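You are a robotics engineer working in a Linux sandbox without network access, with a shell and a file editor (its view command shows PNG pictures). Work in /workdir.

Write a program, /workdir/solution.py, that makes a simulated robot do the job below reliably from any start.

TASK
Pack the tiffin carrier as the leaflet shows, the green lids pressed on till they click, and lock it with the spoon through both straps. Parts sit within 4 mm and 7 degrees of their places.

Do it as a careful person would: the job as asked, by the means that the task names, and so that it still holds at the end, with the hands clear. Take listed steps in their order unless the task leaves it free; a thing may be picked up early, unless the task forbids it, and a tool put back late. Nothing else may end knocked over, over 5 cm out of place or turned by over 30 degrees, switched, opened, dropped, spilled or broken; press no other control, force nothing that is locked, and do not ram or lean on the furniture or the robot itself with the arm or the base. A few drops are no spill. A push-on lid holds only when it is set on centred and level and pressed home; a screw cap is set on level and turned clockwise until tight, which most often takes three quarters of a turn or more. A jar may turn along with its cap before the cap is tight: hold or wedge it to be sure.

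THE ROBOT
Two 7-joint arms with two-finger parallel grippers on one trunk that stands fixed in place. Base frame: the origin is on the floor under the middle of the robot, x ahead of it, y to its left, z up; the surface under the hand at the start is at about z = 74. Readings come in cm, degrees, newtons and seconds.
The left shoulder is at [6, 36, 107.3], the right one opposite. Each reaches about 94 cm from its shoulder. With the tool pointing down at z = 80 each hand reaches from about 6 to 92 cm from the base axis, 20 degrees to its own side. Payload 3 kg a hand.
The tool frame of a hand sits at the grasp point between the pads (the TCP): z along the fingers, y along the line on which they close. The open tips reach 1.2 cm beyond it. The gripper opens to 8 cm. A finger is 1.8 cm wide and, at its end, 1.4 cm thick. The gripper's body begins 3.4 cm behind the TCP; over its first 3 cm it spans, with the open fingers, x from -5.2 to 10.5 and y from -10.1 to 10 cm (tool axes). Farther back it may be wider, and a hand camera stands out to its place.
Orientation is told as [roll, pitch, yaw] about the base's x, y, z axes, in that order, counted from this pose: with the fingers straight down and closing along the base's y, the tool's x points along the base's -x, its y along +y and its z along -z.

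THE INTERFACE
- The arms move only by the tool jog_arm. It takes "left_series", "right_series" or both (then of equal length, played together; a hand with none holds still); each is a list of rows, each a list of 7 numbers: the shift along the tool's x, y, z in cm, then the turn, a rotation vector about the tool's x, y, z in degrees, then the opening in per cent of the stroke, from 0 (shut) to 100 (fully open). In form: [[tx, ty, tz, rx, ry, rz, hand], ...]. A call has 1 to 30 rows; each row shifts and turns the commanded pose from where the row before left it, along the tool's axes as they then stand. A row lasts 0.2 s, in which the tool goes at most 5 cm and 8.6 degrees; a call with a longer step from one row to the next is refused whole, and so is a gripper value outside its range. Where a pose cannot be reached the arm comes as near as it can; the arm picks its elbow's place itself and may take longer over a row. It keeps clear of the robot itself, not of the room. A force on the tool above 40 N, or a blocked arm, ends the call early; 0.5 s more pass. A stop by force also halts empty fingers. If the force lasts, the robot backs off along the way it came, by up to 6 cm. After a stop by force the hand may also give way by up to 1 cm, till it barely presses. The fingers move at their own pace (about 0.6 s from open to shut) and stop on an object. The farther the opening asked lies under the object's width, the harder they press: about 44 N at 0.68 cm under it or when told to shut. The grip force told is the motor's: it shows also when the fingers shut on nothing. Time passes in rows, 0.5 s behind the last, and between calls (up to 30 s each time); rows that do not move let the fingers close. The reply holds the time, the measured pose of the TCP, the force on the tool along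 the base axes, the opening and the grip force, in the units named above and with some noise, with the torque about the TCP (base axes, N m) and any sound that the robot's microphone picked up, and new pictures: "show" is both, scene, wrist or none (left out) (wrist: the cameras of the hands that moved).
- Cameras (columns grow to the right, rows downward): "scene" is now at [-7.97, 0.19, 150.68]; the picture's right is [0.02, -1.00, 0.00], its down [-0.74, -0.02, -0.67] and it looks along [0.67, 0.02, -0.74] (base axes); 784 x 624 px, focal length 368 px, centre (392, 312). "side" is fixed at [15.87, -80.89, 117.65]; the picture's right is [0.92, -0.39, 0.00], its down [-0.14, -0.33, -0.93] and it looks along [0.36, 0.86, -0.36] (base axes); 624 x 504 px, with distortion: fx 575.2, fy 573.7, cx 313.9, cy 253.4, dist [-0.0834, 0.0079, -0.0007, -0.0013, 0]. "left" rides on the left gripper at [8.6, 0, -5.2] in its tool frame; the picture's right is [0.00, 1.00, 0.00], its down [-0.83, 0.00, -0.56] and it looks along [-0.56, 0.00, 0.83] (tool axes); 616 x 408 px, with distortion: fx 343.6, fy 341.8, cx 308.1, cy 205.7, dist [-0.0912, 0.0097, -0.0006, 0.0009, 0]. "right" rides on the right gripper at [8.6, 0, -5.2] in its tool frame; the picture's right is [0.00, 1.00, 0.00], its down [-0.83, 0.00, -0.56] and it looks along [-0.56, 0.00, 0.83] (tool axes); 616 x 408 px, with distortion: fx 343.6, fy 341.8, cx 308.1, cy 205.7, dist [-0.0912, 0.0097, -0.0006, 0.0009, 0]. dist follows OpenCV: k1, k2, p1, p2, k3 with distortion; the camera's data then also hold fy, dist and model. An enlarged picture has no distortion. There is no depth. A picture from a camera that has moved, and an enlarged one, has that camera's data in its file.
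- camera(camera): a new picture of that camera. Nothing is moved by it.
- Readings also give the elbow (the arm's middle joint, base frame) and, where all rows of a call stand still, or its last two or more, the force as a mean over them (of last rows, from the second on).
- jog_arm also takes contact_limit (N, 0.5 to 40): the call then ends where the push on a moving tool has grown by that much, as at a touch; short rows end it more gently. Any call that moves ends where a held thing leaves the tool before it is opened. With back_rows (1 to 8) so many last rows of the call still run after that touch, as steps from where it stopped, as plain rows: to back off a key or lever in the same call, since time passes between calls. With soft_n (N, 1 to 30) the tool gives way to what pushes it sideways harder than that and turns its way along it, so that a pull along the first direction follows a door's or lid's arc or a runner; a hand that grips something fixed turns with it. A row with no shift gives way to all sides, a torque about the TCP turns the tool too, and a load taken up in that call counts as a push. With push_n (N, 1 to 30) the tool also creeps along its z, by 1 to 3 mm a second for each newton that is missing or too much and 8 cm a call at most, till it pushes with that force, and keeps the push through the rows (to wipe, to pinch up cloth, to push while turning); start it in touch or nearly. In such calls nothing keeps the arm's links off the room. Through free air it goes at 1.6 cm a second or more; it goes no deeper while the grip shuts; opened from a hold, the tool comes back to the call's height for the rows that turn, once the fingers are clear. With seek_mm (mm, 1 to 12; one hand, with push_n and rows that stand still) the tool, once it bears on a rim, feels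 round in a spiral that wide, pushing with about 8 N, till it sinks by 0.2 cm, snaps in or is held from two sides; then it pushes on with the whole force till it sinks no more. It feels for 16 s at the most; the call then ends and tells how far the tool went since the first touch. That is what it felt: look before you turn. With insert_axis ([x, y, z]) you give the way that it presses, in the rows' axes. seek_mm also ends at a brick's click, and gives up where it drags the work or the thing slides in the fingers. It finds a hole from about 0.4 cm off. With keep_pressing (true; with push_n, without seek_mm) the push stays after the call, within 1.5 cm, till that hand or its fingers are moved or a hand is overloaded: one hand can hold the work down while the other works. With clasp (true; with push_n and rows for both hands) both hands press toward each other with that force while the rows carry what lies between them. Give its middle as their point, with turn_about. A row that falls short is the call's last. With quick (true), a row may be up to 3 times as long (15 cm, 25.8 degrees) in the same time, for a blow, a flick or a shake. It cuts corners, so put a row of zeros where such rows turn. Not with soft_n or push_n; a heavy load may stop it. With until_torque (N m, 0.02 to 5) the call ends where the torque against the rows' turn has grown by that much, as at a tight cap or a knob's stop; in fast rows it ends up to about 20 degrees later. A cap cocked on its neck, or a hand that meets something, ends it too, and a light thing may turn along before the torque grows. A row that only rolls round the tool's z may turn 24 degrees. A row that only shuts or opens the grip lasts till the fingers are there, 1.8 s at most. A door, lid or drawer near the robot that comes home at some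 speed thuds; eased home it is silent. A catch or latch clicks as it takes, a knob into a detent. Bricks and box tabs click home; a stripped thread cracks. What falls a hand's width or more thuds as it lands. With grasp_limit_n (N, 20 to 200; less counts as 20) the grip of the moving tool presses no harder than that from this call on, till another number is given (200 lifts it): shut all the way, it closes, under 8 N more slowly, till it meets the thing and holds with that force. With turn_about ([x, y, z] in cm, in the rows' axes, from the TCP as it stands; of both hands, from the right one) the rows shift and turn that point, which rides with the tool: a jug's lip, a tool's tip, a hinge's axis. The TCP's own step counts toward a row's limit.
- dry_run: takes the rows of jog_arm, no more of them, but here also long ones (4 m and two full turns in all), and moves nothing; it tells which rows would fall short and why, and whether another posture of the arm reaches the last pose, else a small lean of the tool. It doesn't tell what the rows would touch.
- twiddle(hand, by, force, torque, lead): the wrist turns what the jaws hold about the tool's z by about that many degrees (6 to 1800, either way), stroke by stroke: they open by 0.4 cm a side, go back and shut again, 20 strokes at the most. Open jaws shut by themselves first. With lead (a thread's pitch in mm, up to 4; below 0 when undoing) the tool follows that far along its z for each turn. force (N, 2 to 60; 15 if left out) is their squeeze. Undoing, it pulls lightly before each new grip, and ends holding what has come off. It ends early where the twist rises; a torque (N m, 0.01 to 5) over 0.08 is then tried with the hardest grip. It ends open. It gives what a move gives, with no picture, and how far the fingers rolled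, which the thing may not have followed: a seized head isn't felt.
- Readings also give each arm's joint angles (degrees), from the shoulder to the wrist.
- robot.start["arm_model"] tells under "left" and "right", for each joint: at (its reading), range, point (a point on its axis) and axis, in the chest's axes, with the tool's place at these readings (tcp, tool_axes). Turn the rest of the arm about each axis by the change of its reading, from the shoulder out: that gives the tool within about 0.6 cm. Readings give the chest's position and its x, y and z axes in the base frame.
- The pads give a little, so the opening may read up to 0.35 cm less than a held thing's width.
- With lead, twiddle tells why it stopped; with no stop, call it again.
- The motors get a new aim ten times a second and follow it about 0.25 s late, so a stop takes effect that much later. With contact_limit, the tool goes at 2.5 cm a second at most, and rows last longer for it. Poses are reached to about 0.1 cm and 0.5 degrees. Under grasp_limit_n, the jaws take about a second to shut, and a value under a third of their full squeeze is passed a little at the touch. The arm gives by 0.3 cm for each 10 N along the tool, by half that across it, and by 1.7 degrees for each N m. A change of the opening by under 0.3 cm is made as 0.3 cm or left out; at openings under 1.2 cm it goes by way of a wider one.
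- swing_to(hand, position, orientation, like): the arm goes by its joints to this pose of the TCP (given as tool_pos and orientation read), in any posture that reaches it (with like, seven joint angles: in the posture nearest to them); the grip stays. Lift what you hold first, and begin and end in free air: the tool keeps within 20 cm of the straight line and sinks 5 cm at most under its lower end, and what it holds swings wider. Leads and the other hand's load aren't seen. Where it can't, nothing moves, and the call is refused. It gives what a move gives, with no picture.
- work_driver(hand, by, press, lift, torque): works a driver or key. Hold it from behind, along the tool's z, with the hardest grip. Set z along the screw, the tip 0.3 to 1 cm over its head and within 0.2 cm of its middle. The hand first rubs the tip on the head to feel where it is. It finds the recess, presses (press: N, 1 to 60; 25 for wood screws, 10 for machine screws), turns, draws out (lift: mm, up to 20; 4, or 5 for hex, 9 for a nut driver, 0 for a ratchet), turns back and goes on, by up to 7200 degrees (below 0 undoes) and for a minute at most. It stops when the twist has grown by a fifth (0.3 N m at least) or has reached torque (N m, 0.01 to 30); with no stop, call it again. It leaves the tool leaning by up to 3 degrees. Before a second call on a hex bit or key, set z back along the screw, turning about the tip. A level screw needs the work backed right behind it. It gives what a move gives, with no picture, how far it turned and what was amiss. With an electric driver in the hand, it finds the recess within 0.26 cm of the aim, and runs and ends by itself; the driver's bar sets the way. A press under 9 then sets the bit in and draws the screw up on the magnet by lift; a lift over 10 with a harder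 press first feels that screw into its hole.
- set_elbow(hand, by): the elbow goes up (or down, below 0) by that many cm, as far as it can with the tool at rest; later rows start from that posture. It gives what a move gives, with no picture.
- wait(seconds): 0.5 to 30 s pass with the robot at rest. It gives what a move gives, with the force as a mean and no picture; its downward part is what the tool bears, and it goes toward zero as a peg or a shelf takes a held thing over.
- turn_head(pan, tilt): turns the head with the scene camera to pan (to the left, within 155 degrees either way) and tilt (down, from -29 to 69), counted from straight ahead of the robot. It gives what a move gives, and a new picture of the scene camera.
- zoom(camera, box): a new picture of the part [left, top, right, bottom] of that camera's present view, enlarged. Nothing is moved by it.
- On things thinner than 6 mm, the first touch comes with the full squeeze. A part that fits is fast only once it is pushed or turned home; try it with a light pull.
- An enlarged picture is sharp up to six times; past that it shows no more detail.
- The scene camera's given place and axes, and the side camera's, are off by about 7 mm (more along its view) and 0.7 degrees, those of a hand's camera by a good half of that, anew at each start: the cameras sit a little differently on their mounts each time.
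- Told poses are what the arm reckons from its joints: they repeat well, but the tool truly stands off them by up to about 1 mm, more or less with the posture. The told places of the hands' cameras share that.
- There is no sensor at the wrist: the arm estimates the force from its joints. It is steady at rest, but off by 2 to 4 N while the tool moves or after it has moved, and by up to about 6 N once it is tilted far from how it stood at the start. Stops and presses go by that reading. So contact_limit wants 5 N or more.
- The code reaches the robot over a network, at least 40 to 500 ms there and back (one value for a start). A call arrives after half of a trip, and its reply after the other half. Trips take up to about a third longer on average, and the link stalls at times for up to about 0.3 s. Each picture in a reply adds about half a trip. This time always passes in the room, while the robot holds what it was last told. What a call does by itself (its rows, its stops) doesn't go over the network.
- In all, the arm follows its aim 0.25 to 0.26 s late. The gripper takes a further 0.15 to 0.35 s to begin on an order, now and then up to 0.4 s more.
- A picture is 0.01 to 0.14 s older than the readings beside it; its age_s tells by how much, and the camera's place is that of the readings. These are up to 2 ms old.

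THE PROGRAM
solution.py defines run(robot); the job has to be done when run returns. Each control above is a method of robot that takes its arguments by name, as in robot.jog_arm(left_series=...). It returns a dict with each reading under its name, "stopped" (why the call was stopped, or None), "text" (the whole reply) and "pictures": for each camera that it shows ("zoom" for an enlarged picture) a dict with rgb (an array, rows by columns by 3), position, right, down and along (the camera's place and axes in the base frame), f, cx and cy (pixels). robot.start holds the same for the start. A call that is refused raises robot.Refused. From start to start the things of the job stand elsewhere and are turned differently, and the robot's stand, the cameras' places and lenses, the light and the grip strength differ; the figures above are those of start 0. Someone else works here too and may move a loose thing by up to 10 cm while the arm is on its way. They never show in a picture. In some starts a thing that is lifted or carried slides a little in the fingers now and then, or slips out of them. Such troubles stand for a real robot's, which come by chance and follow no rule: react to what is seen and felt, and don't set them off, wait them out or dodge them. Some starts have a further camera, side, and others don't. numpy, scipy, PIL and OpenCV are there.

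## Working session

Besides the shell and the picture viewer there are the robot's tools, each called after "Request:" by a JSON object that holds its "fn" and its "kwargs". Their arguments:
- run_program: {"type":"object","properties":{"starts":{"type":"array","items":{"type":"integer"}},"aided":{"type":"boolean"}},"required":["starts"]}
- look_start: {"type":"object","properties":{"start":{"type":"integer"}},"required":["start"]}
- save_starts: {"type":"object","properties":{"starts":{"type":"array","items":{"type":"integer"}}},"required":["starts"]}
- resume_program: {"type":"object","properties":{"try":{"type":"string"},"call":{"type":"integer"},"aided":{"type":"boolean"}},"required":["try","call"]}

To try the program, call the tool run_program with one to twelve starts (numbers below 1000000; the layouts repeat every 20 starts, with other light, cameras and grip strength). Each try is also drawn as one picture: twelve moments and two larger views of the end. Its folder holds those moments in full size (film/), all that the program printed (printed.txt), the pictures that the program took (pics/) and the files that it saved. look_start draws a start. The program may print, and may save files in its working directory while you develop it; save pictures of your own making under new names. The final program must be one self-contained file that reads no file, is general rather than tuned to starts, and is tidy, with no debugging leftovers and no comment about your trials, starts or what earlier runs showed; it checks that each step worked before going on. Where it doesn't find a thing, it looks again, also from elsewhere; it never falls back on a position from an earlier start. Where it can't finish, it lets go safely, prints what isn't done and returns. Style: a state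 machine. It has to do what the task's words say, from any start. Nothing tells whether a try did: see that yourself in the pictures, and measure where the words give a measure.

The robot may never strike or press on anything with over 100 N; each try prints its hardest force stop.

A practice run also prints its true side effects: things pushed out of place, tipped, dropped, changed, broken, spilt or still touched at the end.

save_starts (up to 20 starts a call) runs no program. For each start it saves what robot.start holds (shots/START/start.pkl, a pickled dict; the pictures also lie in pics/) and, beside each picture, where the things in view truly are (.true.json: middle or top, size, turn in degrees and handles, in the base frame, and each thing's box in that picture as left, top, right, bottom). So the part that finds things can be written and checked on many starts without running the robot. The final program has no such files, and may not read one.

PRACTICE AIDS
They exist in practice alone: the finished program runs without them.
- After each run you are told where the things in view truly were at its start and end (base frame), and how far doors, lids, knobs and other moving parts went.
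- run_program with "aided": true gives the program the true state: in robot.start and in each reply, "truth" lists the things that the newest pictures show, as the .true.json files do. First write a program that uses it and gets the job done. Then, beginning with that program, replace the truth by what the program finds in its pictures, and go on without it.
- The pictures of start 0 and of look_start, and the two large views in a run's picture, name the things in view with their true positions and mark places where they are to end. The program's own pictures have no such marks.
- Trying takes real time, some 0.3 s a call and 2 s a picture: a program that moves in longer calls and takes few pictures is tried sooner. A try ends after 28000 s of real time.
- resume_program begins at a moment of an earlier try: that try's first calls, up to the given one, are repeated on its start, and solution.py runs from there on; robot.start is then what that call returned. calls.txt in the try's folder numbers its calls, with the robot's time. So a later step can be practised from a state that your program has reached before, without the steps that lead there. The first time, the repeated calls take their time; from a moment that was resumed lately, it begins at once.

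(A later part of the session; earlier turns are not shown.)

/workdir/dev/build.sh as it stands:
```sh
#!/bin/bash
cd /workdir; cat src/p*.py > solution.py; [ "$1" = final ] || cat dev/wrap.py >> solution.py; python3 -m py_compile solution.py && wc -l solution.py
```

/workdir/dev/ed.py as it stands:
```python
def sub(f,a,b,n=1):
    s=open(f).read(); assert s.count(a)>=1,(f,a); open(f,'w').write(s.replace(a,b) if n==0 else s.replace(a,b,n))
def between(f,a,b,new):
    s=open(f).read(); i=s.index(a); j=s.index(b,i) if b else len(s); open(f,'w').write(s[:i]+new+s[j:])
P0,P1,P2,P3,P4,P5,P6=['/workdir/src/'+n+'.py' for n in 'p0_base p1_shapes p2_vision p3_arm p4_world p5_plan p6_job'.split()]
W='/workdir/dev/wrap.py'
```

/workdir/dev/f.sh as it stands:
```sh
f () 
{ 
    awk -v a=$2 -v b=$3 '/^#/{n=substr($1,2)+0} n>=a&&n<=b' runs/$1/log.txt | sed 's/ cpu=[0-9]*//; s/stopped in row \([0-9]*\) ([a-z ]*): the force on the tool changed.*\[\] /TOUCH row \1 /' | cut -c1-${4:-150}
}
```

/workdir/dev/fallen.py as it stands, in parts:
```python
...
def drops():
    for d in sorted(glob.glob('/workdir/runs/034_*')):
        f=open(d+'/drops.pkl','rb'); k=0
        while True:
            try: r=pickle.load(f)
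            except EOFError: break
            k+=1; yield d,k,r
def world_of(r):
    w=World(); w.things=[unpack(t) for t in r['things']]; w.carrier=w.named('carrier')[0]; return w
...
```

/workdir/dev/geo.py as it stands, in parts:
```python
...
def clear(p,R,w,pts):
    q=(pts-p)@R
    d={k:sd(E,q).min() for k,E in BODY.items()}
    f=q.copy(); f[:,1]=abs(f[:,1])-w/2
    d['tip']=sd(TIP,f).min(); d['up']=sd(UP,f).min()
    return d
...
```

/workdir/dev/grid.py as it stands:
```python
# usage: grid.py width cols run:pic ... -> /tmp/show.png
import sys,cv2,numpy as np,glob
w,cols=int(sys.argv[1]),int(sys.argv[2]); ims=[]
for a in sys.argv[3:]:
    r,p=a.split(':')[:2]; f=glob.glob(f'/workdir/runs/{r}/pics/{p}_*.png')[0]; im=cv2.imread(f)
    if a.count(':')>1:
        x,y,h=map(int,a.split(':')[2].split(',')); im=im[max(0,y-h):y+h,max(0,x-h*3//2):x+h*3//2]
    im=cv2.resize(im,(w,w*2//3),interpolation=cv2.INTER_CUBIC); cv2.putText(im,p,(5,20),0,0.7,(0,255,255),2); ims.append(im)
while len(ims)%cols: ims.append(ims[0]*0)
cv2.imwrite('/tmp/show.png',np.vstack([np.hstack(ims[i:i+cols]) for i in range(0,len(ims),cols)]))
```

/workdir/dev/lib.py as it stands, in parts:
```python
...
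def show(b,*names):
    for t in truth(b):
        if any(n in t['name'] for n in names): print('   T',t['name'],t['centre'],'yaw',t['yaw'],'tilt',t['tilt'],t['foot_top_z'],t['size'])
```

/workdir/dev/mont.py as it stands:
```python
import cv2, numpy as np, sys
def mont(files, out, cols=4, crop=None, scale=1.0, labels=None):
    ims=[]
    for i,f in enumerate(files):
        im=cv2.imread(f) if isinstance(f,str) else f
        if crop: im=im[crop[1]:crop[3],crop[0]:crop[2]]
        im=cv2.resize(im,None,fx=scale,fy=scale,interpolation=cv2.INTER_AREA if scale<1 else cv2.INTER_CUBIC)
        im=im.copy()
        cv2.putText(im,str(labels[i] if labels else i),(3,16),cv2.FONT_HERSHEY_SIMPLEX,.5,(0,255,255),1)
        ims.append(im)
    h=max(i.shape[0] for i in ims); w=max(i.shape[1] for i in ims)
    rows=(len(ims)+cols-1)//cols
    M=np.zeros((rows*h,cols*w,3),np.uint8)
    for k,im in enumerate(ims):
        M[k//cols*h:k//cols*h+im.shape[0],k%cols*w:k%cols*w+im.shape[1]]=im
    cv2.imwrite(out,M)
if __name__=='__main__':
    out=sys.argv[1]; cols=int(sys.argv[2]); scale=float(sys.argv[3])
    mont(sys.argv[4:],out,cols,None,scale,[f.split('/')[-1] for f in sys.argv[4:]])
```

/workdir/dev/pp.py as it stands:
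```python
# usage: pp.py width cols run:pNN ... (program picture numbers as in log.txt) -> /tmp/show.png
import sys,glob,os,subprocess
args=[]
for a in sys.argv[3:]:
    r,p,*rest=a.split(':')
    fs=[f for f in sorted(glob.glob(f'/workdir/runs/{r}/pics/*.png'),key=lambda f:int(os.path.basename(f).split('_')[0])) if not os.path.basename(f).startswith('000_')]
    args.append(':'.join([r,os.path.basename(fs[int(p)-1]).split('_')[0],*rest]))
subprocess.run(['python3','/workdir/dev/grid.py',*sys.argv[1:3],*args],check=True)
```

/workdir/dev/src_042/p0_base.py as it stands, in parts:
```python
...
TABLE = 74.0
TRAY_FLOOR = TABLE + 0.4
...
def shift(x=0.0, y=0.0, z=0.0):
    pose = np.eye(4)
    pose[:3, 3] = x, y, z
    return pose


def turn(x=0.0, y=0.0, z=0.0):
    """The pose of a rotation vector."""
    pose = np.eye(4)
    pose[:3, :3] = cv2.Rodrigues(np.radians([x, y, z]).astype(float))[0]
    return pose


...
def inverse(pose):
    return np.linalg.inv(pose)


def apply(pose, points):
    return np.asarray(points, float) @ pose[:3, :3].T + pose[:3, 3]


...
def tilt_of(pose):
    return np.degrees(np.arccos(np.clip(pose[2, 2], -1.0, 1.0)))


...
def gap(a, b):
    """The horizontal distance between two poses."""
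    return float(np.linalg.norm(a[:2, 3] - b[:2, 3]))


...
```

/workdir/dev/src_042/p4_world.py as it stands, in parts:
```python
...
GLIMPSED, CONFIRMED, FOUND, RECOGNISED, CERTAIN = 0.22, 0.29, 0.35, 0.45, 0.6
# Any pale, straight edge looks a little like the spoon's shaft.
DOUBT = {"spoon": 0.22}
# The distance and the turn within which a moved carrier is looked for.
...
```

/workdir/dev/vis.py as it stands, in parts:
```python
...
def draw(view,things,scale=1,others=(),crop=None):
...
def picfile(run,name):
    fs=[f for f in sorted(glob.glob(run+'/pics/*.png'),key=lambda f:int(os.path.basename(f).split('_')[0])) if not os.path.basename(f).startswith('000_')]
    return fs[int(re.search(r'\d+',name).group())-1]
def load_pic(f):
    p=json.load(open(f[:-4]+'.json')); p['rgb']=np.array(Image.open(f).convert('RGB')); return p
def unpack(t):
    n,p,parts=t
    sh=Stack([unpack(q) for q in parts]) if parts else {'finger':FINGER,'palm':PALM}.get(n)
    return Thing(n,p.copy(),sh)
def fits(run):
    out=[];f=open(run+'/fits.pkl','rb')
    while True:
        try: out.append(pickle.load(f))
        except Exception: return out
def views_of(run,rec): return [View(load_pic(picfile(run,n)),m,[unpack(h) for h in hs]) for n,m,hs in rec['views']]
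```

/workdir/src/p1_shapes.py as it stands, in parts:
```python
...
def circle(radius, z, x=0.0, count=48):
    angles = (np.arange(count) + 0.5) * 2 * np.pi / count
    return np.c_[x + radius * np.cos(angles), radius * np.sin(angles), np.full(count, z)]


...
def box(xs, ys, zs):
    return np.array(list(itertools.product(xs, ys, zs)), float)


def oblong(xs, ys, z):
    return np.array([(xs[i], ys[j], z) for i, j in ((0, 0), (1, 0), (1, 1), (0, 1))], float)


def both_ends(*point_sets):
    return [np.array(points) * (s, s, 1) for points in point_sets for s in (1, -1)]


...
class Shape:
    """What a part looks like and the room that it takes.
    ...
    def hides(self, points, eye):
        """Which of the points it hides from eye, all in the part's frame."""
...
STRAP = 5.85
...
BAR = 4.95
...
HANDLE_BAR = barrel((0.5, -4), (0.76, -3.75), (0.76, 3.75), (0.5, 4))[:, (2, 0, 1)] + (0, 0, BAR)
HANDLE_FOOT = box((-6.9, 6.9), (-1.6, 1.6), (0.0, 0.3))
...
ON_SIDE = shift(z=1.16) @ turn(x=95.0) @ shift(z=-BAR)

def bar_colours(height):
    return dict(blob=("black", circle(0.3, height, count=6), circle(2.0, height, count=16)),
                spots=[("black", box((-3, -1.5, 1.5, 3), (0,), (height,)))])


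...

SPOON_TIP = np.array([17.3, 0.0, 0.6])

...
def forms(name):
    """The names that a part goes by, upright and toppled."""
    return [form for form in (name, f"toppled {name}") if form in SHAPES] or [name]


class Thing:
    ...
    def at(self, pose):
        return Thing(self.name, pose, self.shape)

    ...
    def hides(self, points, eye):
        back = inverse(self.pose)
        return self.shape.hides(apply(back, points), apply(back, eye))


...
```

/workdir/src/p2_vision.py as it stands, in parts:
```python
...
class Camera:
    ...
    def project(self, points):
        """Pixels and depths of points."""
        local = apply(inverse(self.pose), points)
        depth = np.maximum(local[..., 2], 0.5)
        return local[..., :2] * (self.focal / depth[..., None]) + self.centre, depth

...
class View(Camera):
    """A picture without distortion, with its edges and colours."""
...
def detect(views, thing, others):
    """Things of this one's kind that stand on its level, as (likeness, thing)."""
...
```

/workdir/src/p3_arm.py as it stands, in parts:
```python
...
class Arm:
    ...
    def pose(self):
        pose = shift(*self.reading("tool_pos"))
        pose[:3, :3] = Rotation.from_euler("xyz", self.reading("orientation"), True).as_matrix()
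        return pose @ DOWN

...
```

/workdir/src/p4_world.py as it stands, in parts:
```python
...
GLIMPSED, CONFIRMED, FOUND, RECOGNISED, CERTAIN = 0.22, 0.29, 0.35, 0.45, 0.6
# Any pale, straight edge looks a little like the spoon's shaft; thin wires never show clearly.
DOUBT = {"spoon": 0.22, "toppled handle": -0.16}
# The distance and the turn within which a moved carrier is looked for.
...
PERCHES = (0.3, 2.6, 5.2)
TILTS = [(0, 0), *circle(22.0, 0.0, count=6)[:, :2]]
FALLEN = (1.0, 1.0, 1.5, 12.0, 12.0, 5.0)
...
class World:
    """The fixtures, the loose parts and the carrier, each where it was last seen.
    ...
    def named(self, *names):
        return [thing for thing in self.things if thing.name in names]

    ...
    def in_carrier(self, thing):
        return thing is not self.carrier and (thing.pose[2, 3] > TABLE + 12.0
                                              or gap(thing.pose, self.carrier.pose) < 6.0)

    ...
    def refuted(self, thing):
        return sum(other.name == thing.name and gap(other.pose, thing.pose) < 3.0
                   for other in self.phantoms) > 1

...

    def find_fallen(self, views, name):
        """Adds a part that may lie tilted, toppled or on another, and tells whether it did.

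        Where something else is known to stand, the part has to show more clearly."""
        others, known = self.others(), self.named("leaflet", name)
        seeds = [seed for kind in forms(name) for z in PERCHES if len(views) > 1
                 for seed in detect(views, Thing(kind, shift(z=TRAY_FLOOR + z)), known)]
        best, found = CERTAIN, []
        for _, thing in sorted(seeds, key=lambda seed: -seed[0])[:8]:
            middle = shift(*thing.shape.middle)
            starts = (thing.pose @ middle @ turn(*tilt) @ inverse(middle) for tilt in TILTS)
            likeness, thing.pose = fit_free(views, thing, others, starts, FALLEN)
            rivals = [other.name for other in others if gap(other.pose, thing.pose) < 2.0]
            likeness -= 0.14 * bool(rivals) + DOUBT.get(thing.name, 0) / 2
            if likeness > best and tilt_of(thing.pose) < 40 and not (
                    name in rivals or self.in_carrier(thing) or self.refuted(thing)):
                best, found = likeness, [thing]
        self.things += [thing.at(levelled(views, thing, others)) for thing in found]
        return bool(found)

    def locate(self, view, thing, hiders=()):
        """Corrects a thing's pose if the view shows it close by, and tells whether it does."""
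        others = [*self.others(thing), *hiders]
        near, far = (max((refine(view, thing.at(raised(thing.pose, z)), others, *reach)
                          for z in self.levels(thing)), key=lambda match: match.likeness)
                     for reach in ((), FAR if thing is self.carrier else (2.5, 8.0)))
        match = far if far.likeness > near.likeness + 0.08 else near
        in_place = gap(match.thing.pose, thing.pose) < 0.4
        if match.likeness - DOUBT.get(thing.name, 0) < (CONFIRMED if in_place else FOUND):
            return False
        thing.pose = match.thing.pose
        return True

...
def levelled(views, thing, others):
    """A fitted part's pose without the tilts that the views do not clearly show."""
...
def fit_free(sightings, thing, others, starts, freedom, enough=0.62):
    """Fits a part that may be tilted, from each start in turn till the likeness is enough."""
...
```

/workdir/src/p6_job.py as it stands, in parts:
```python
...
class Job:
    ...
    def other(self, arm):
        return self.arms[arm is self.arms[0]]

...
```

```bash
cd /workdir; sed -i 's/^def best_plan(arms,world,step): return.*/def best_plan(arms,world,step,**k): return _bp2(arms,world,step,**k) if k else _bp2(arms[1:],world,step) or _bp2(arms,world,step)/' dev/topple.py; dev/build.sh; cat dev/topple.py >> solution.py; python3 -m py_compile solution.py; grep "fallen\|TRUE" runs/046_start0/log.txt | cut -c1-120
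```

```text
2238 solution.py
   TRUE toppled [45.9, -6.5, 75.9] tilt 83 yaw -144.0
   fallen ['p19r', 'p20r'] handle [0.5,0.5,0.5] False
   fallen ['p25r', 'p26r'] handle [0.32,0.27,0.17] False
   fallen ['p27r', 'p28r'] handle [0.34,0.32,0.31] False
   fallen ['p29r', 'p30r'] handle [0.5,0.5,0.5] False
   fallen ['p31r', 'p32r'] handle [0.69,0.58,0.57] [78.0,-4.4,73.7] tilt 15 err[32.12,2.1,-0.35] yaw49.9 TILT83
```

Request:
{"fn": "run_program", "kwargs": {"starts": [0,15], "aided": true}}

```text
start 0: the program ran to its end; ended at 597 s after 242 calls; force stops 0; side effects: none; picture: runs/047_start0/film.png
truly, at the start (base frame, cm): tiffin carrier frame middle [61.7, 0.0, 83.3], turned 105.0 degrees; rice tin middle [46.0, 21.1, 77.0], turned -93.0 degrees; small inner plate middle [64.0, -34.5, 75.2], turned -90.0 degrees; empty tiffin tin middle [46.8, 37.5, 77.0], turned -93.0 degrees; empty tiffin tin middle [63.9, 20.8, 77.0], turned -77.0 degrees; tiffin lid middle [62.9, 39.1, 75.6], turned -175.0 degrees; tiffin handle middle [65.8, -18.9, 77.3], turned -90.0 degrees; long locking spoon middle [43.3, -25.8, 75.7], turned -90.0 degrees; chutney pot middle [50.3, -14.7, 75.7], turned -90.0 degrees; small white idli middle [51.8, -29.7, 75.5], turned -90.0 degrees; chutney pot middle [50.3, -22.2, 75.7], turned -90.0 degrees; small white idli middle [51.8, -37.2, 75.5], turned -90.0 degrees; green pot lid middle [58.1, -14.7, 74.9], turned -90.0 degrees; green pot lid middle [73.5, -23.9, 74.5], turned -95.0 degrees; lunch tray middle [54.8, -25.7, 74.9], turned -90.0 degrees; tin tray middle [54.2, 28.9, 74.7], turned -93.0 degrees
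truly, at the end (base frame, cm): tiffin carrier frame middle [61.7, 0.0, 83.3], turned 105.0 degrees; rice tin middle [46.0, 21.1, 77.0], turned -93.0 degrees; small inner plate middle [63.5, -32.1, 75.2], turned -90.0 degrees; empty tiffin tin middle [46.8, 37.5, 77.0], turned -93.0 degrees; empty tiffin tin middle [63.9, 20.8, 77.0], turned -77.0 degrees; tiffin lid middle [62.9, 39.1, 75.6], turned -175.0 degrees; tiffin handle middle [50.0, -18.8, 77.0], turned 44.0 degrees; long locking spoon middle [42.9, -23.3, 75.7], turned -90.0 degrees; chutney pot middle [49.6, -10.0, 75.7], turned -85.0 degrees; small white idli middle [51.1, -27.5, 75.5], turned -92.0 degrees; chutney pot middle [49.6, -18.2, 75.7], turned -90.0 degrees; small white idli middle [51.3, -34.8, 75.5], turned -90.0 degrees; green pot lid middle [57.7, -12.3, 74.9], turned -90.0 degrees; green pot lid middle [73.5, -23.9, 74.5], turned -95.0 degrees; yellow t-shirt middle [60.4, 76.7, 76.8], its own corners (two of the hem, then the upper outer ends) [[58.1, 71.6, 74.1], [52.6, 81.8, 74.2], [52.2, 81.1, 74.2], [65.1, 74.3, 74.1]], the middle of its top edge [66.2, 81.5, 74.5], 19% lying open
topple [69.0,-25.0]; search handle #64; rescue; search handle #81; rescue; set_aside handle #130; topple [69.0,-12.0]; search handle #155; rescue; set_aside handle #175; topple [53.0,-12.0]; search handle #202; search handle #228; rescue; t=593 cpu=142 calls=242

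start 15: the program ran to its end; ended at 136 s after 65 calls; force stops 0; side effects: none; picture: runs/047_start15/film.png
truly, at the start (base frame, cm): tiffin carrier frame middle [57.4, -3.3, 83.3], turned -62.0 degrees; rice tin middle [45.1, 19.6, 77.0], turned -98.0 degrees; small inner plate middle [64.0, -39.5, 75.2], turned -90.0 degrees; empty tiffin tin middle [47.4, 35.8, 77.0], turned -98.0 degrees; empty tiffin tin middle [60.5, 17.4, 77.0], turned -98.0 degrees; tiffin lid middle [62.8, 33.6, 75.6], turned -98.0 degrees; tiffin handle middle [65.8, -23.9, 77.3], turned -90.0 degrees; long locking spoon middle [43.3, -30.8, 75.7], turned -90.0 degrees; chutney pot middle [50.3, -19.7, 75.7], turned -90.0 degrees; small white idli middle [73.5, -36.2, 75.1], turned 5.0 degrees; chutney pot middle [50.3, -27.2, 75.7], turned -90.0 degrees; small white idli middle [51.8, -42.2, 75.5], turned -90.0 degrees; green pot lid middle [58.1, -19.7, 74.9], turned -90.0 degrees; green pot lid middle [60.0, -29.5, 74.9], turned 85.0 degrees; lunch tray middle [54.8, -30.7, 74.9], turned -90.0 degrees; tin tray middle [53.9, 26.6, 74.7], turned -98.0 degrees
truly, at the end (base frame, cm): tiffin carrier frame middle [57.4, -3.3, 83.3], turned -62.0 degrees; rice tin middle [45.1, 19.6, 77.0], turned -98.0 degrees; small inner plate middle [64.0, -39.5, 75.2], turned -90.0 degrees; empty tiffin tin middle [47.4, 35.8, 77.0], turned -98.0 degrees; empty tiffin tin middle [60.5, 17.4, 77.0], turned -98.0 degrees; tiffin lid middle [62.8, 33.6, 75.6], turned -98.0 degrees; tiffin handle middle [65.7, -23.9, 77.3], turned -90.0 degrees; long locking spoon middle [43.3, -30.8, 75.7], turned -90.0 degrees; chutney pot middle [50.3, -19.7, 75.7], turned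 -90.0 degrees; small white idli middle [73.5, -36.2, 75.1], turned 5.0 degrees; chutney pot middle [50.3, -27.2, 75.7], turned -90.0 degrees; small white idli middle [51.8, -42.2, 75.5], turned -90.0 degrees; green pot lid middle [58.1, -19.7, 74.9], turned -90.0 degrees; green pot lid middle [60.0, -29.5, 74.9], turned 85.0 degrees; lunch tray middle [54.8, -30.7, 74.9], turned -90.0 degrees; tiffin leaflet middle [86.1, 0.1, 87.3], turned -92.0 degrees
t=136 cpu=20 calls=65
```

```bash
cd /workdir; source dev/f.sh; V="loc p.* \(green\|chutney\|idli\|inner\|spoon\|carrier\|rice\|empty\|tiffin\)\|SLIDE\|CHOOSE\|LIFT\|GRASP\|APPROACH\|^  File\|^    [a-z ~^]"; f 047_start0 58 245 150 | grep -v "$V"; python3 dev/pp.py 500 3 046_start0:19 046_start0:20 046_start0:31 047_start0:19 047_start0:21 047_start0:22
```

```text
#64 t=146 SEARCH handle
   fallen ['p19r', 'p20r'] handle [0.48,0.48,0.47] False
   find p19r handle [0.31,0.27,0.22,0.21]
   find p22S handle [77.7,-2.8] err[31.47,2.58,0.9] yaw60.0 TILT95 [0.46,0.42,0.39,0.39]
#77 t=175 SURVEY handle
   find p25s leaflet [86.9,6.6]  [0.64,0.64,0.33,0.33]
   find p25s lunch tray [54.6,-25.6]  [0.74,0.74,0.43,0.32]
   find p25s tin tray [54.0,28.7]  [0.57,0.24,0.18,0.16]
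   find p26S carrier [61.6,0.0] err[-0.11,0.01,0.0] yaw-0.1 [0.63,0.63,0.6,0.3]
   find p26S handle [0.43,0.43,0.41,0.4]
#81 t=175 SEARCH handle
   fallen ['p29r', 'p30r'] handle [0.5,0.5,0.5] False
   find p29r handle [0.29,0.23,0.2,0.13]
   find p32S handle [0.42,0.41,0.41,0.4]
   fallen ['p35r', 'p36r'] handle [0.32,0.29,0.26] False
   find p35r handle [0.19,0.18,0.15,0.15]
   fallen ['p37r', 'p38r'] handle [0.33,0.32,0.31] False
   find p37r handle [0.21,0.19,0.18,0.14]
   fallen ['p39r', 'p40r'] handle [0.53,0.52,0.52] [47.6,-7.1,73.4] tilt 0 
   plan right cost 1.0 RESCUE lean 37 [47.6,-7.1,73.4] yaw 30 place [0.0,0.0,16.8] 0
   loc p41r toppled handle L0.45 q0.54 n224 d [-0.49,0.07,0.62] -2.7  
   loc p42r toppled handle L0.49 q0.49 n545 d [-0.2,-0.05,0.0] 0.2  
   feel -0.04 miss 0.07 F [1.1, -0.1, 2.3]
   grip 0.0 0.34 44.2 F [0.5, -0.1, 1.9]
#130 t=311 SET_ASIDE handle
   TRUE lifted [45.8, -5.6, 79.1] tilt 95 yaw -153.0
   feel 0.10 miss 0.11 F [0.7, -0.3, 4.0]
   grip 3.0 3.03 0.2 F [0.7, 0.1, 0.7]
   put at [50.3,-0.1,74.0] 90
   TRUE put [50.7, -0.3, 76.9] tilt 0 yaw -92.0
   plan right cost 0.7  lean 0 [50.3,-0.1,74.0] yaw 90 place [0.0,0.0,16.8] 180
   loc p43r handle L0.67 q0.77 n215 d [-0.08,-0.53,-0.0] -2.7 err[0.1,0.08,-0.0] yaw-0.7 
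   loc p44r handle L0.66 q0.78 n371 d [0.01,0.04,-0.01] 0.2 err[0.06,0.1,-0.01] yaw-0.4 
   feel 0.00 miss 0.04 F [-1.1, -0.3, 3.1]
   grip 0.0 1.5 44.2 F [-1.2, -0.8, 2.5]
   grip 8.0 7.96 0.1 F [-0.4, -3.4, -0.5]
   INJECT topple
   TRUE toppled [54.0, -22.6, 76.7] tilt 75 yaw 24.0
#155 t=380 SEARCH handle
   fallen ['p45r', 'p46r'] handle [0.56,0.56,0.56] [55.0,-24.9,75.8] tilt 18 
   plan right cost 0.0 RESCUE lean -20 [55.0,-24.9,75.8] yaw 23 place [0.0,0.0,16.8] 0
   loc p47r toppled handle L0.48 q0.48 n222 d [-0.18,0.01,0.02] -0.7  
   loc p48r toppled handle L0.53 q0.53 n395 d [0.07,-0.02,-0.0] -0.3  
   feel -0.05 miss 0.07 F [0.4, -0.4, 1.8]
   grip 0.0 0.37 43.4 F [0.6, -0.8, 2.0]
#175 t=429 SET_ASIDE handle
   TRUE lifted [53.6, -23.2, 79.6] tilt 75 yaw 18.0
   feel 1.01 miss 1.01 F [0.0, -0.5, 0.9]
   grip 3.0 3.03 0.0 F [-0.3, -0.2, 0.2]
   put at [50.3,-0.1,74.0] 90
   TRUE put [52.2, -0.3, 76.9] tilt 0 yaw 81.0
   plan right cost 0.5  lean 0 [50.3,-0.1,74.0] yaw 90 place [0.0,0.0,16.8] 180
   loc p49r handle L0.62 q0.76 n216 d [-0.15,-2.02,-0.01] -9.9 err[0.09,0.01,-0.01] yaw-0.9 
   loc p50r handle L0.78 q0.78 n371 d [0.03,0.07,-0.01] 0.4 err[0.03,0.05,-0.01] yaw-0.5 
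   feel -0.09 miss 0.09 F [-0.9, -0.3, 2.6]
   grip 0.0 1.5 44.4 F [-0.7, -0.4, 2.7]
   grip 8.0 7.99 0.1 F [1.4, 1.4, 0.5]
   INJECT topple
   TRUE toppled [50.0, -18.8, 77.0] tilt 67 yaw 44.0
#202 t=498 SEARCH handle
   swing False [48.0,-15.0,103.0] [27.0,1.0,0.0,121.0,0.0,77.0,-0.0] [-7.0,26.0,-1.0,105.0,56.0,110.0,-50.0] dt 0
   fallen ['p51r', 'p52r'] handle [0.43,0.43,0.38] False
   find p51r handle [0.23,0.22,0.19,0.18]
   find p54S handle [0.43,0.4,0.4,0.39]
   fallen ['p57r', 'p58r'] handle [0.33,0.31,0.26] False
   find p57r handle [79.5,-39.5] err[29.48,-20.67,-0.0] yaw-26.3 TILT67 [0.56,0.2,0.19,0.15]
   plan right cost 0.0  lean 0 [79.5,-39.5,74.4] yaw 18 place [0.0,0.0,16.8] 180
   loc p59r handle L0.00 q0.01 n210 d [0.87,-0.48,-0.4] 3.0 err[30.45,-20.87,-0.4] yaw-23.3 TILT67 NOT FOUND
   find p59r handle [0.04,0.03,0.01]
   loc p60r handle L0.01 q0.03 n331 d [-0.79,3.86,-0.4] -15.1 err[27.55,-17.23,-0.4] yaw-41.4 TILT67 NOT FOUND
#228 t=564 SEARCH handle
   fallen ['p61r', 'p62r'] handle [0.52,0.42,0.42] [80.8,-11.4,69.6] tilt 24 
#236 t=577 SURVEY handle
   find p63s leaflet [86.9,6.6]  [0.64,0.64,0.34,0.33]
   find p63s lunch tray [54.1,-23.2]  [0.7,0.7,0.7,0.7]
   find p63s tin tray [54.0,28.7]  [0.57,0.28,0.25,0.18]
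   find p64S carrier [61.6,0.0] err[-0.11,0.01,0.0] yaw-0.2 [0.62,0.62,0.59,0.41]
   find p64S handle [0.43,0.4,0.39,0.39]
```

View /tmp/show.png

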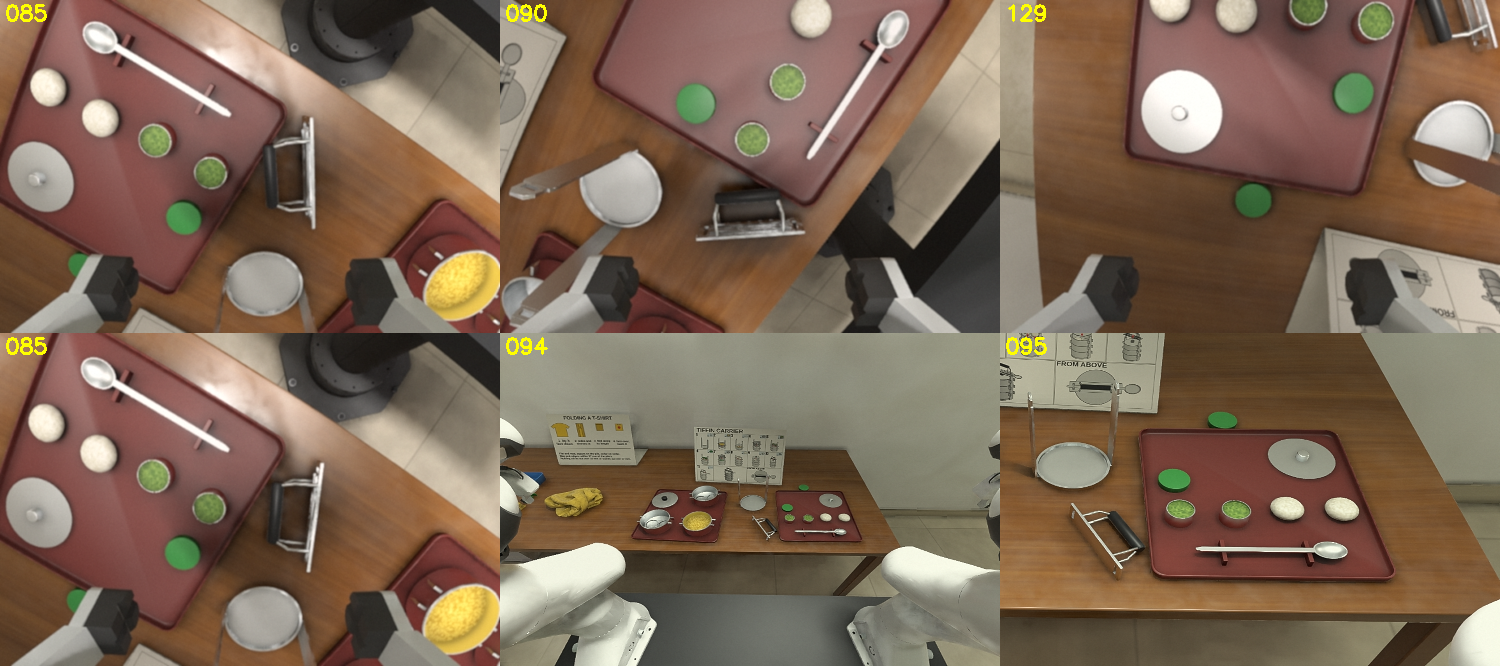

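```bash
cd /workdir; cat > dev/topt.py <<'E'
import sys; sys.path.insert(0,'/workdir/dev')
from fallen import *
def cases():
    for d,k,r in drops():
        t=r['mine']
        if t and t['tilt']==118: yield '034',world_of(r),views_of(d,r)[:2],t['centre']
    for run,a,ref in (('042_start158',96,95),('042_start158',108,95),('043_start3',19,18),('044_start6',23,22),('044_start6',33,32),('045_start9',23,22),('045_start158',19,18),('046_start0',19,18),('046_start0',29,18),('047_start0',19,18),('047_start0',39,18),('047_start0',45,44),('047_start0',51,50)):
        R='/workdir/runs/'+run; recs=fits(R); files=[picfile(R,'p%d'%n) for n in (a,a+1)]; side='l' if 'left' in files[0] else 'r'
        rec=[r for r in recs if int(r['views'][0][0][1:-1])<=ref and r['thing'][0]=='handle'][-1]
        mount=[r for r in recs if r['views'][0][0][-1]==side and r['state']!='calibrate'][0]['views'][0][1]
        w=World(); w.things=[unpack(t) for t in rec['others']]; w.carrier=w.named('carrier')[0]
        yield run[:3]+run[9:]+':%d'%a,w,[View(load_pic(f),mount) for f in files],None
if __name__=='__main__':
    ims=[]; poses={}
    for i,(tag,w,views,c) in enumerate(cases()):
        log.clear(); ok=w.find_fallen(views,'handle'); s,p=max(log,key=lambda x:x[0]); th=w.things[-1] if ok else Thing('toppled handle',p); poses[tag]=th.pose
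        print(tag,ok and th.name,np.round(sorted([s for s,_ in log])[::-1][:3],2),th.pose[:3,3].round(1),tilt_of(th.pose@ON_SIDE).round(0),flush=True)
        for v in views:
            im=draw(v,[th],4); c=np.int32(v.project(th.middle)[0]*4); im=cv2.copyMakeBorder(im,300,300,300,300,0)[c[1]:c[1]+600,c[0]:c[0]+600]
            ims.append(cv2.resize(im,(375,375),interpolation=cv2.INTER_AREA) if im.shape[:2]==(600,600) else np.zeros((375,375,3),np.uint8))
    pickle.dump(poses,open('/tmp/poses.pkl','wb')); ims=ims[10:26] if len(sys.argv)<2 else [ims[int(k)] for k in sys.argv[1:]]
    cv2.imwrite('/tmp/show.png',np.vstack([np.hstack(ims[i:i+4]) for i in range(0,len(ims),4)]))
E
python3 dev/topt.py 10 11 12 13 16 17 20 21 24 25 26 27; cat > /tmp/t.py <<'E'
import sys; sys.path.insert(0,'/workdir/dev')
from vis import *
print([(r['views'][0][0],[t['centre'] for t in r['truth'] or [] if t['name']=='lunch tray']) for r in fits('/workdir/runs/047_start0') if r['thing'][0].endswith('handle')])
E
python3 /tmp/t.py
```

```text
034 False [0.43 0.42 0.4 ] [ 68.  -31.7  77.3] 97.0
042158:96 toppled handle [0.64 0.64 0.64] [ 63.6 -26.9  74.3] 95.0
042158:108 toppled handle [0.6  0.59 0.59] [ 63.6 -27.   74.3] 95.0
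0433:19 toppled handle [0.6  0.59 0.52] [ 37.3 -21.   73.8] 95.0
0446:23 toppled handle [0.58 0.58 0.58] [ 49.8 -34.3  74.3] 95.0
0446:33 toppled handle [0.63 0.63 0.63] [ 51.2 -27.8  74.3] 95.0
0459:23 toppled handle [0.54 0.54 0.43] [ 48.8 -13.4  73.7] 95.0
045158:19 toppled handle [0.64 0.63 0.62] [ 53.1 -13.5  73.9] 95.0
0460:19 False [0.5 0.5 0.5] [47.3 -8.3 74.5] 88.0
0460:29 False [0.5 0.5 0.5] [47.4 -8.5 74.8] 84.0
0470:19 False [0.48 0.48 0.47] [47.2 -7.3 73.8] 95.0
0470:39 toppled handle [0.53 0.52 0.52] [47.6 -7.1 73.4] 95.0
0470:45 toppled handle [0.56 0.56 0.56] [ 55.  -24.9  75.8] 77.0
0470:51 False [0.43 0.43 0.4 ] [ 48.8 -17.2  75. ] 85.0
[('p17r', [[54.8, -25.7, 74.9]]), ('p18r', [[54.8, -25.7, 74.9]]), ('p41r', [[54.8, -25.7, 74.9]]), ('p42r', [[54.8, -25.7, 74.9]]), ('p43r', [[54.8, -25.7, 74.9]]), ('p44r', [[54.8, -25.7, 74.9]]), ('p47r', [[54.4, -23.2, 74.9]]), ('p48r', [[54.4, -23.2, 74.9]]), ('p49r', [[54.4, -23.2, 74.9]]), ('p50r', [[54.4, -23.2, 74.9]]), ('p59r', [[54.4, -23.2, 74.9]]), ('p60r', [[54.4, -23.2, 74.9]])]
```

View /tmp/show.png

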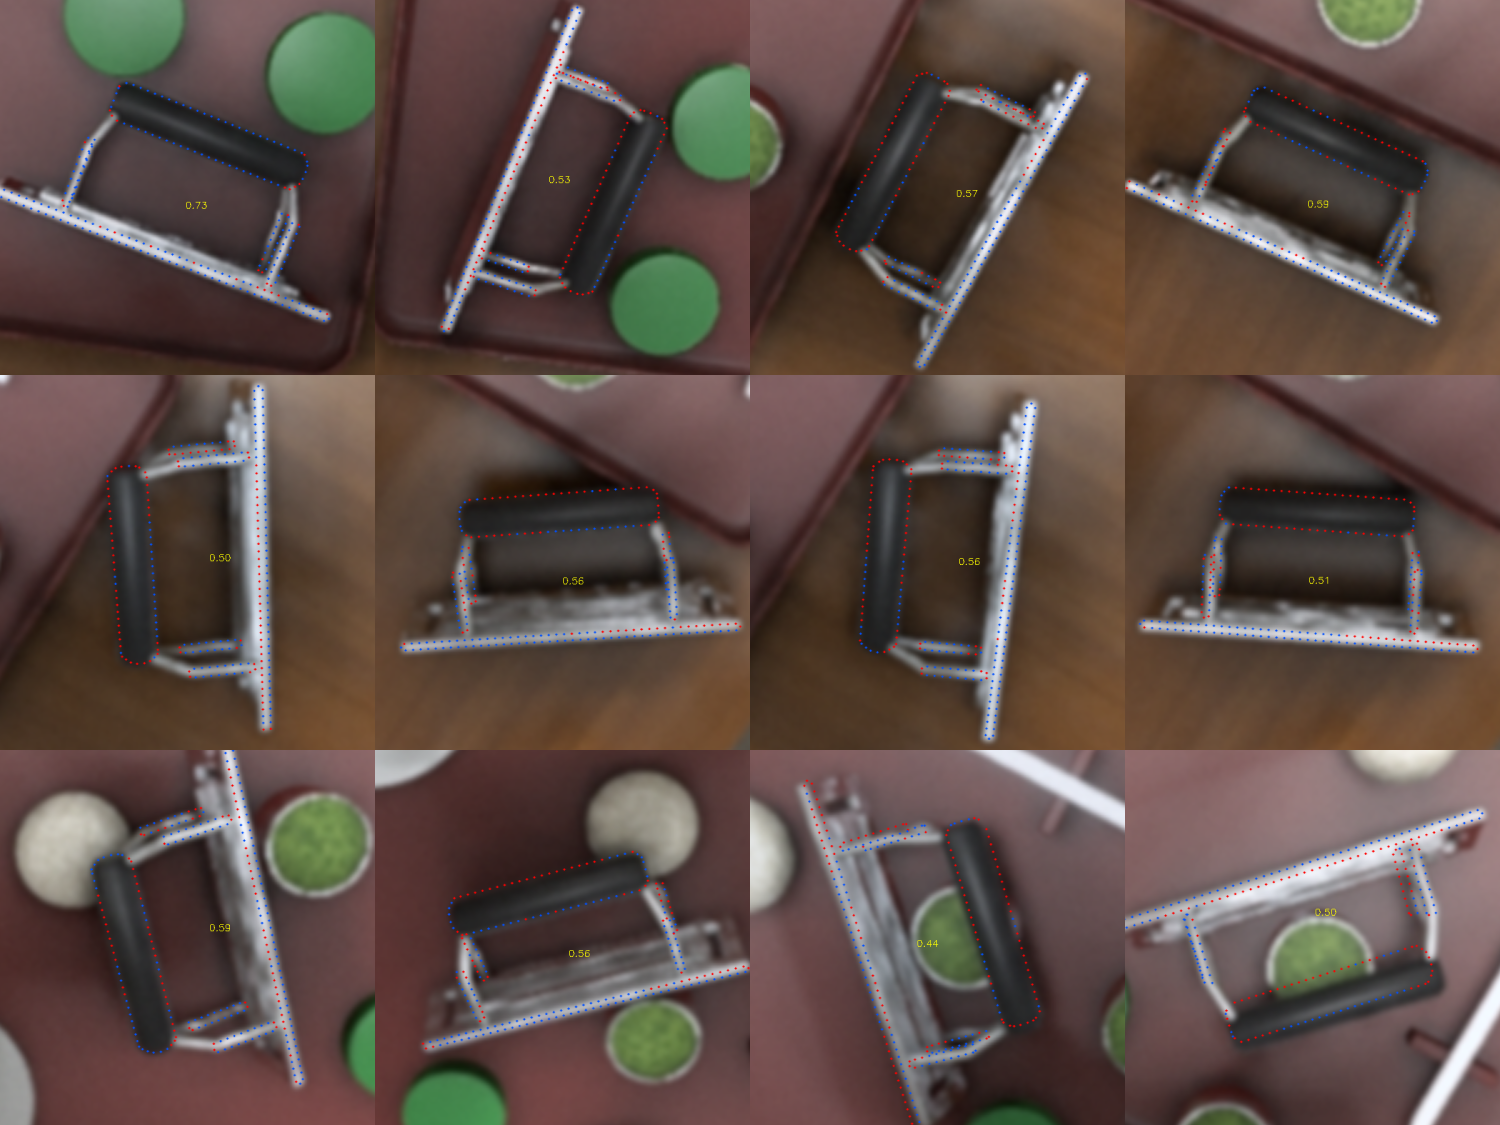

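```bash
cd /workdir; cat > /tmp/e.py <<'E'
from ed import *
sub(P4,'''# Any pale, straight edge looks a little like the spoon's shaft; thin wires never show clearly.
DOUBT = {"spoon": 0.22, "toppled handle": -0.16}''','''# Any pale, straight edge looks a little like the spoon's shaft.
DOUBT = {"spoon": 0.22}''')
between(P1,'def bar_colours','SPOON_TIP =','''def bar_blob(height):
    return "black", circle(0.3, height, count=6), circle(2.0, height, count=16)


def handle_shape():
    return Shape(loops=[oblong((-6.9, 6.9), (-1.6, 1.6), 0.3),
                        *both_ends(oblong((STRAP - 0.25, STRAP + 0.25), (-0.97, 0.97), 0.3))],
                 outlined=[HANDLE_BAR], solids=[HANDLE_FOOT], period=180, blob=bar_blob(BAR),
                 spots=[("black", box((-3, -1.5, 1.5, 3), (0,), (BAR,)))])


def toppled_handle_shape():
    wires = both_ends(*(box((4.17, 4.43), (y - 0.13, y + 0.13), (0.9, 3.1)) for y in (-1.2, 1.2)))
    height = apply(ON_SIDE, (0, 0, BAR))[2]
    return Shape(loops=[apply(ON_SIDE, box((-6.9, 6.9), (1.6,), (0.0,)))],
                 outlined=[apply(ON_SIDE, corners) for corners in (HANDLE_BAR, *wires)],
                 solids=[apply(ON_SIDE, HANDLE_FOOT)], period=360, blob=bar_blob(height),
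                 spots=[("black", box((-3, -1.5, 1.5, 3), (0,), (height,))),
                        ("steel", apply(ON_SIDE, box((-4, -2, 0, 2, 4), (1.6,), (0.2,))))])


''')
between(P4,'    def find_fallen','    def locate','''    def find_fallen(self, views, name):
        """Adds a part that may lie tilted, toppled or on another, and tells whether it did.

        Where something else is known to stand, the part has to show more clearly."""
        others, known = self.others(), self.named("leaflet", name)
        best, found = 0.0, None
        for form in forms(name) if len(views) > 1 else ():
            seeds = [seed for z in PERCHES
                     for seed in detect(views, Thing(form, shift(z=TRAY_FLOOR + z)), known)]
            for _, thing in sorted(seeds, key=lambda seed: -seed[0])[:8]:
                middle = shift(*thing.shape.middle)
                starts = (thing.pose @ middle @ turn(*tilt) @ inverse(middle) for tilt in TILTS)
                likeness, thing.pose = fit_free(views, thing, others, starts, FALLEN)
                likeness -= 0.14 * any(gap(other.pose, thing.pose) < 2.0 for other in others)
                if likeness > best and self.is_possible(thing):
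                    best, found = likeness, thing
        if found is None or best < (CERTAIN + DOUBT.get(name, 0) / 2 if found.name == name
                                    else RECOGNISED):
            return False
        self.things.append(found.at(levelled(views, found, others)))
        return True

    def is_possible(self, thing):
        """Whether a part that is not yet known could lie like that, outside the carrier."""
        return (tilt_of(thing.pose) < 40 and thing.middle[2] > TABLE - 0.5
                and not self.in_carrier(thing) and not self.refuted(thing)
                and all(gap(other.pose, thing.pose) > 2.0 for other in self.named(thing.name))
                and not any(leaflet.hides(thing.middle[None], thing.middle + (0, 0, 50)).any()
                            for leaflet in self.named("leaflet")))

''')
E
PYTHONPATH=dev python3 /tmp/e.py; python3 dev/topt.py 0 1 26 27 > /tmp/a.txt & python3 dev/fallen.py 0 > /tmp/b.txt; wait; python3 dev/fallen.py 1 >> /tmp/b.txt; cat /tmp/a.txt /tmp/b.txt
```

```text
034 toppled handle [0.61 0.43 0.43] [ 61.8 -39.7  73.9] 126.0
042158:96 toppled handle [0.72 0.72 0.72] [ 63.6 -27.   74.3] 95.0
042158:108 toppled handle [0.68 0.68 0.67] [ 63.6 -27.   74.3] 95.0
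0433:19 toppled handle [0.8  0.67 0.67] [ 37.3 -21.   73.8] 95.0
0446:23 toppled handle [0.64 0.64 0.63] [ 49.9 -34.1  73.4] 95.0
0446:33 toppled handle [0.71 0.71 0.71] [ 51.2 -27.9  74.3] 95.0
0459:23 toppled handle [0.59 0.58 0.46] [ 48.8 -13.4  73.8] 95.0
045158:19 toppled handle [0.66 0.66 0.65] [ 53.  -13.5  74. ] 95.0
0460:19 toppled handle [0.61 0.6  0.6 ] [47.  -7.9 73.9] 95.0
0460:29 toppled handle [0.56 0.56 0.56] [47.2 -8.  74.1] 95.0
0470:19 toppled handle [0.56 0.56 0.56] [47.1 -7.2 73.9] 95.0
0470:39 toppled handle [0.6 0.6 0.6] [47.5 -7.6 73.8] 95.0
0470:45 toppled handle [0.66 0.66 0.66] [ 55.  -24.8  75.8] 78.0
0470:51 toppled handle [0.56 0.56 0.55] [ 48.7 -17.3  75. ] 85.0
0 1 spoon true 172°/75.3 -> err[ 0.2  -0.19 -0.64] tilt 0 [0.83 0.83 0.83] 4s
0 3 handle true 5°/77.9 -> err[ 0.06 -0.03 -0.04] tilt 5 [0.71 0.71 0.71] 11s
0 5 empty tin true 7°/77.5 -> err[-0.06  0.07  0.14] tilt 6 [0.66 0.65 0.65] 6s
3 5 inner plate true 10°/76.0 -> err[-0.16  0.11  0.15] tilt 10 [0.88 0.88 0.88] 1s
3 7 empty tin true 29°/79.0 -> err[0.11 0.08 0.11] tilt 28 [0.66 0.66 0.59] 7s
6 3 spoon true 2°/75.9 -> err[-0.04  0.03 -0.02] tilt 0 [0.89 0.89 0.89] 4s
6 9 inner plate true 11°/76.1 -> err[-0.03  0.04  0.09] tilt 11 [0.88 0.88 0.88] 1s
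9 1 handle true 4°/77.8 -> err[-0.06 -0.   -0.05] tilt 4 [0.82 0.82 0.82] 10s
9 3 inner plate true 161°/76.5 -> err[0.33 0.04 0.95] tilt 19 [0.74 0.74 0.74] 2s
9 5 chutney pot true 90°/76.4 -> NONE [0.51 0.3  0.19] 1s
9 9 spoon true 3°/75.2 -> err[-0.08  0.02  0.09] tilt 0 [0.88 0.88 0.88] 4s
0 6 inner plate true 3°/75.5 -> err[-0.04 -0.02  0.13] tilt 0 [0.85 0.85 0.85] 1s
0 10 rice tin true 7°/77.6 -> err[0.   0.29 0.01] tilt 0 [0.79 0.79 0.79] 4s
12 9 handle true 5°/77.8 -> err[ 0.07 -0.01 -0.01] tilt 4 [0.8 0.8 0.8] 8s
12 11 rice tin true 7°/77.6 -> err[ 0.03 -0.01  0.13] tilt 7 [0.84 0.84 0.84] 4s
12 13 spoon true 3°/75.2 -> err[ 0.01 -0.07  0.14] tilt 0 [0.88 0.88 0.88] 4s
3 4 handle true 118°/76.2 -> err[-0.48  0.31  0.13] tilt 32 [0.61 0.43 0.43] 8s
3 8 tiffin lid true 0°/80.8 -> err[0.05 0.06 0.13] tilt 0 [0.78 0.78 0.78] 1s
3 10 rice tin true 6°/77.5 -> err[-0.16  0.03  0.17] tilt 6 [0.83 0.83 0.83] 4s
6 2 tiffin lid true 29°/77.8 -> err[0.06 0.01 0.12] tilt 28 [0.87 0.87 0.87] 1s
6 12 empty tin true 6°/77.5 -> err[0.1  0.02 0.23] tilt 6 [0.69 0.69 0.69] 5s
9 2 chutney pot true 90°/76.4 -> NONE [0.82 0.82 0.82] 1s
9 4 empty tin true 0°/82.2 -> err[-0.04  0.01  0.1 ] tilt 0 [0.73 0.73 0.43] 6s
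```

```bash
cd /workdir && wc -l src/*.py && cat dev/build.sh && ls dev && awk 'length > 100 {print FILENAME": "FNR": "length}' src/*.py
```

```text
  109 src/p0_base.py
  350 src/p1_shapes.py
  341 src/p2_vision.py
  276 src/p3_arm.py
  190 src/p4_world.py
  256 src/p5_plan.py
  602 src/p6_job.py
 2124 total
#!/bin/bash
cd /workdir; cat src/p*.py > solution.py; [ "$1" = final ] || cat dev/wrap.py >> solution.py; python3 -m py_compile solution.py && wc -l solution.py
__pycache__
build.sh
collect1.py
drop.py
ed.py
ex.py
exp2.py
exp3.py
f.sh
fallen.py
fallen_fp.py
final_040.py
geo.py
grid.py
inject.py
lib.py
mont.py
plans.py
pp.py
search1.py
search2.py
search3.py
search4.py
search5.py
search6.py
show.py
src_032
src_039
src_040
src_042
stat.py
t1.py
t10.py
t11.py
t12.py
t13.py
t14.py
t15.py
t16.py
t17.py
t18.py
t19.py
t2.py
t20.py
t3.py
t4.py
t5.py
t6.py
t7.py
t8.py
t9.py
topple.py
topt.py
vis.py
wrap.py
```

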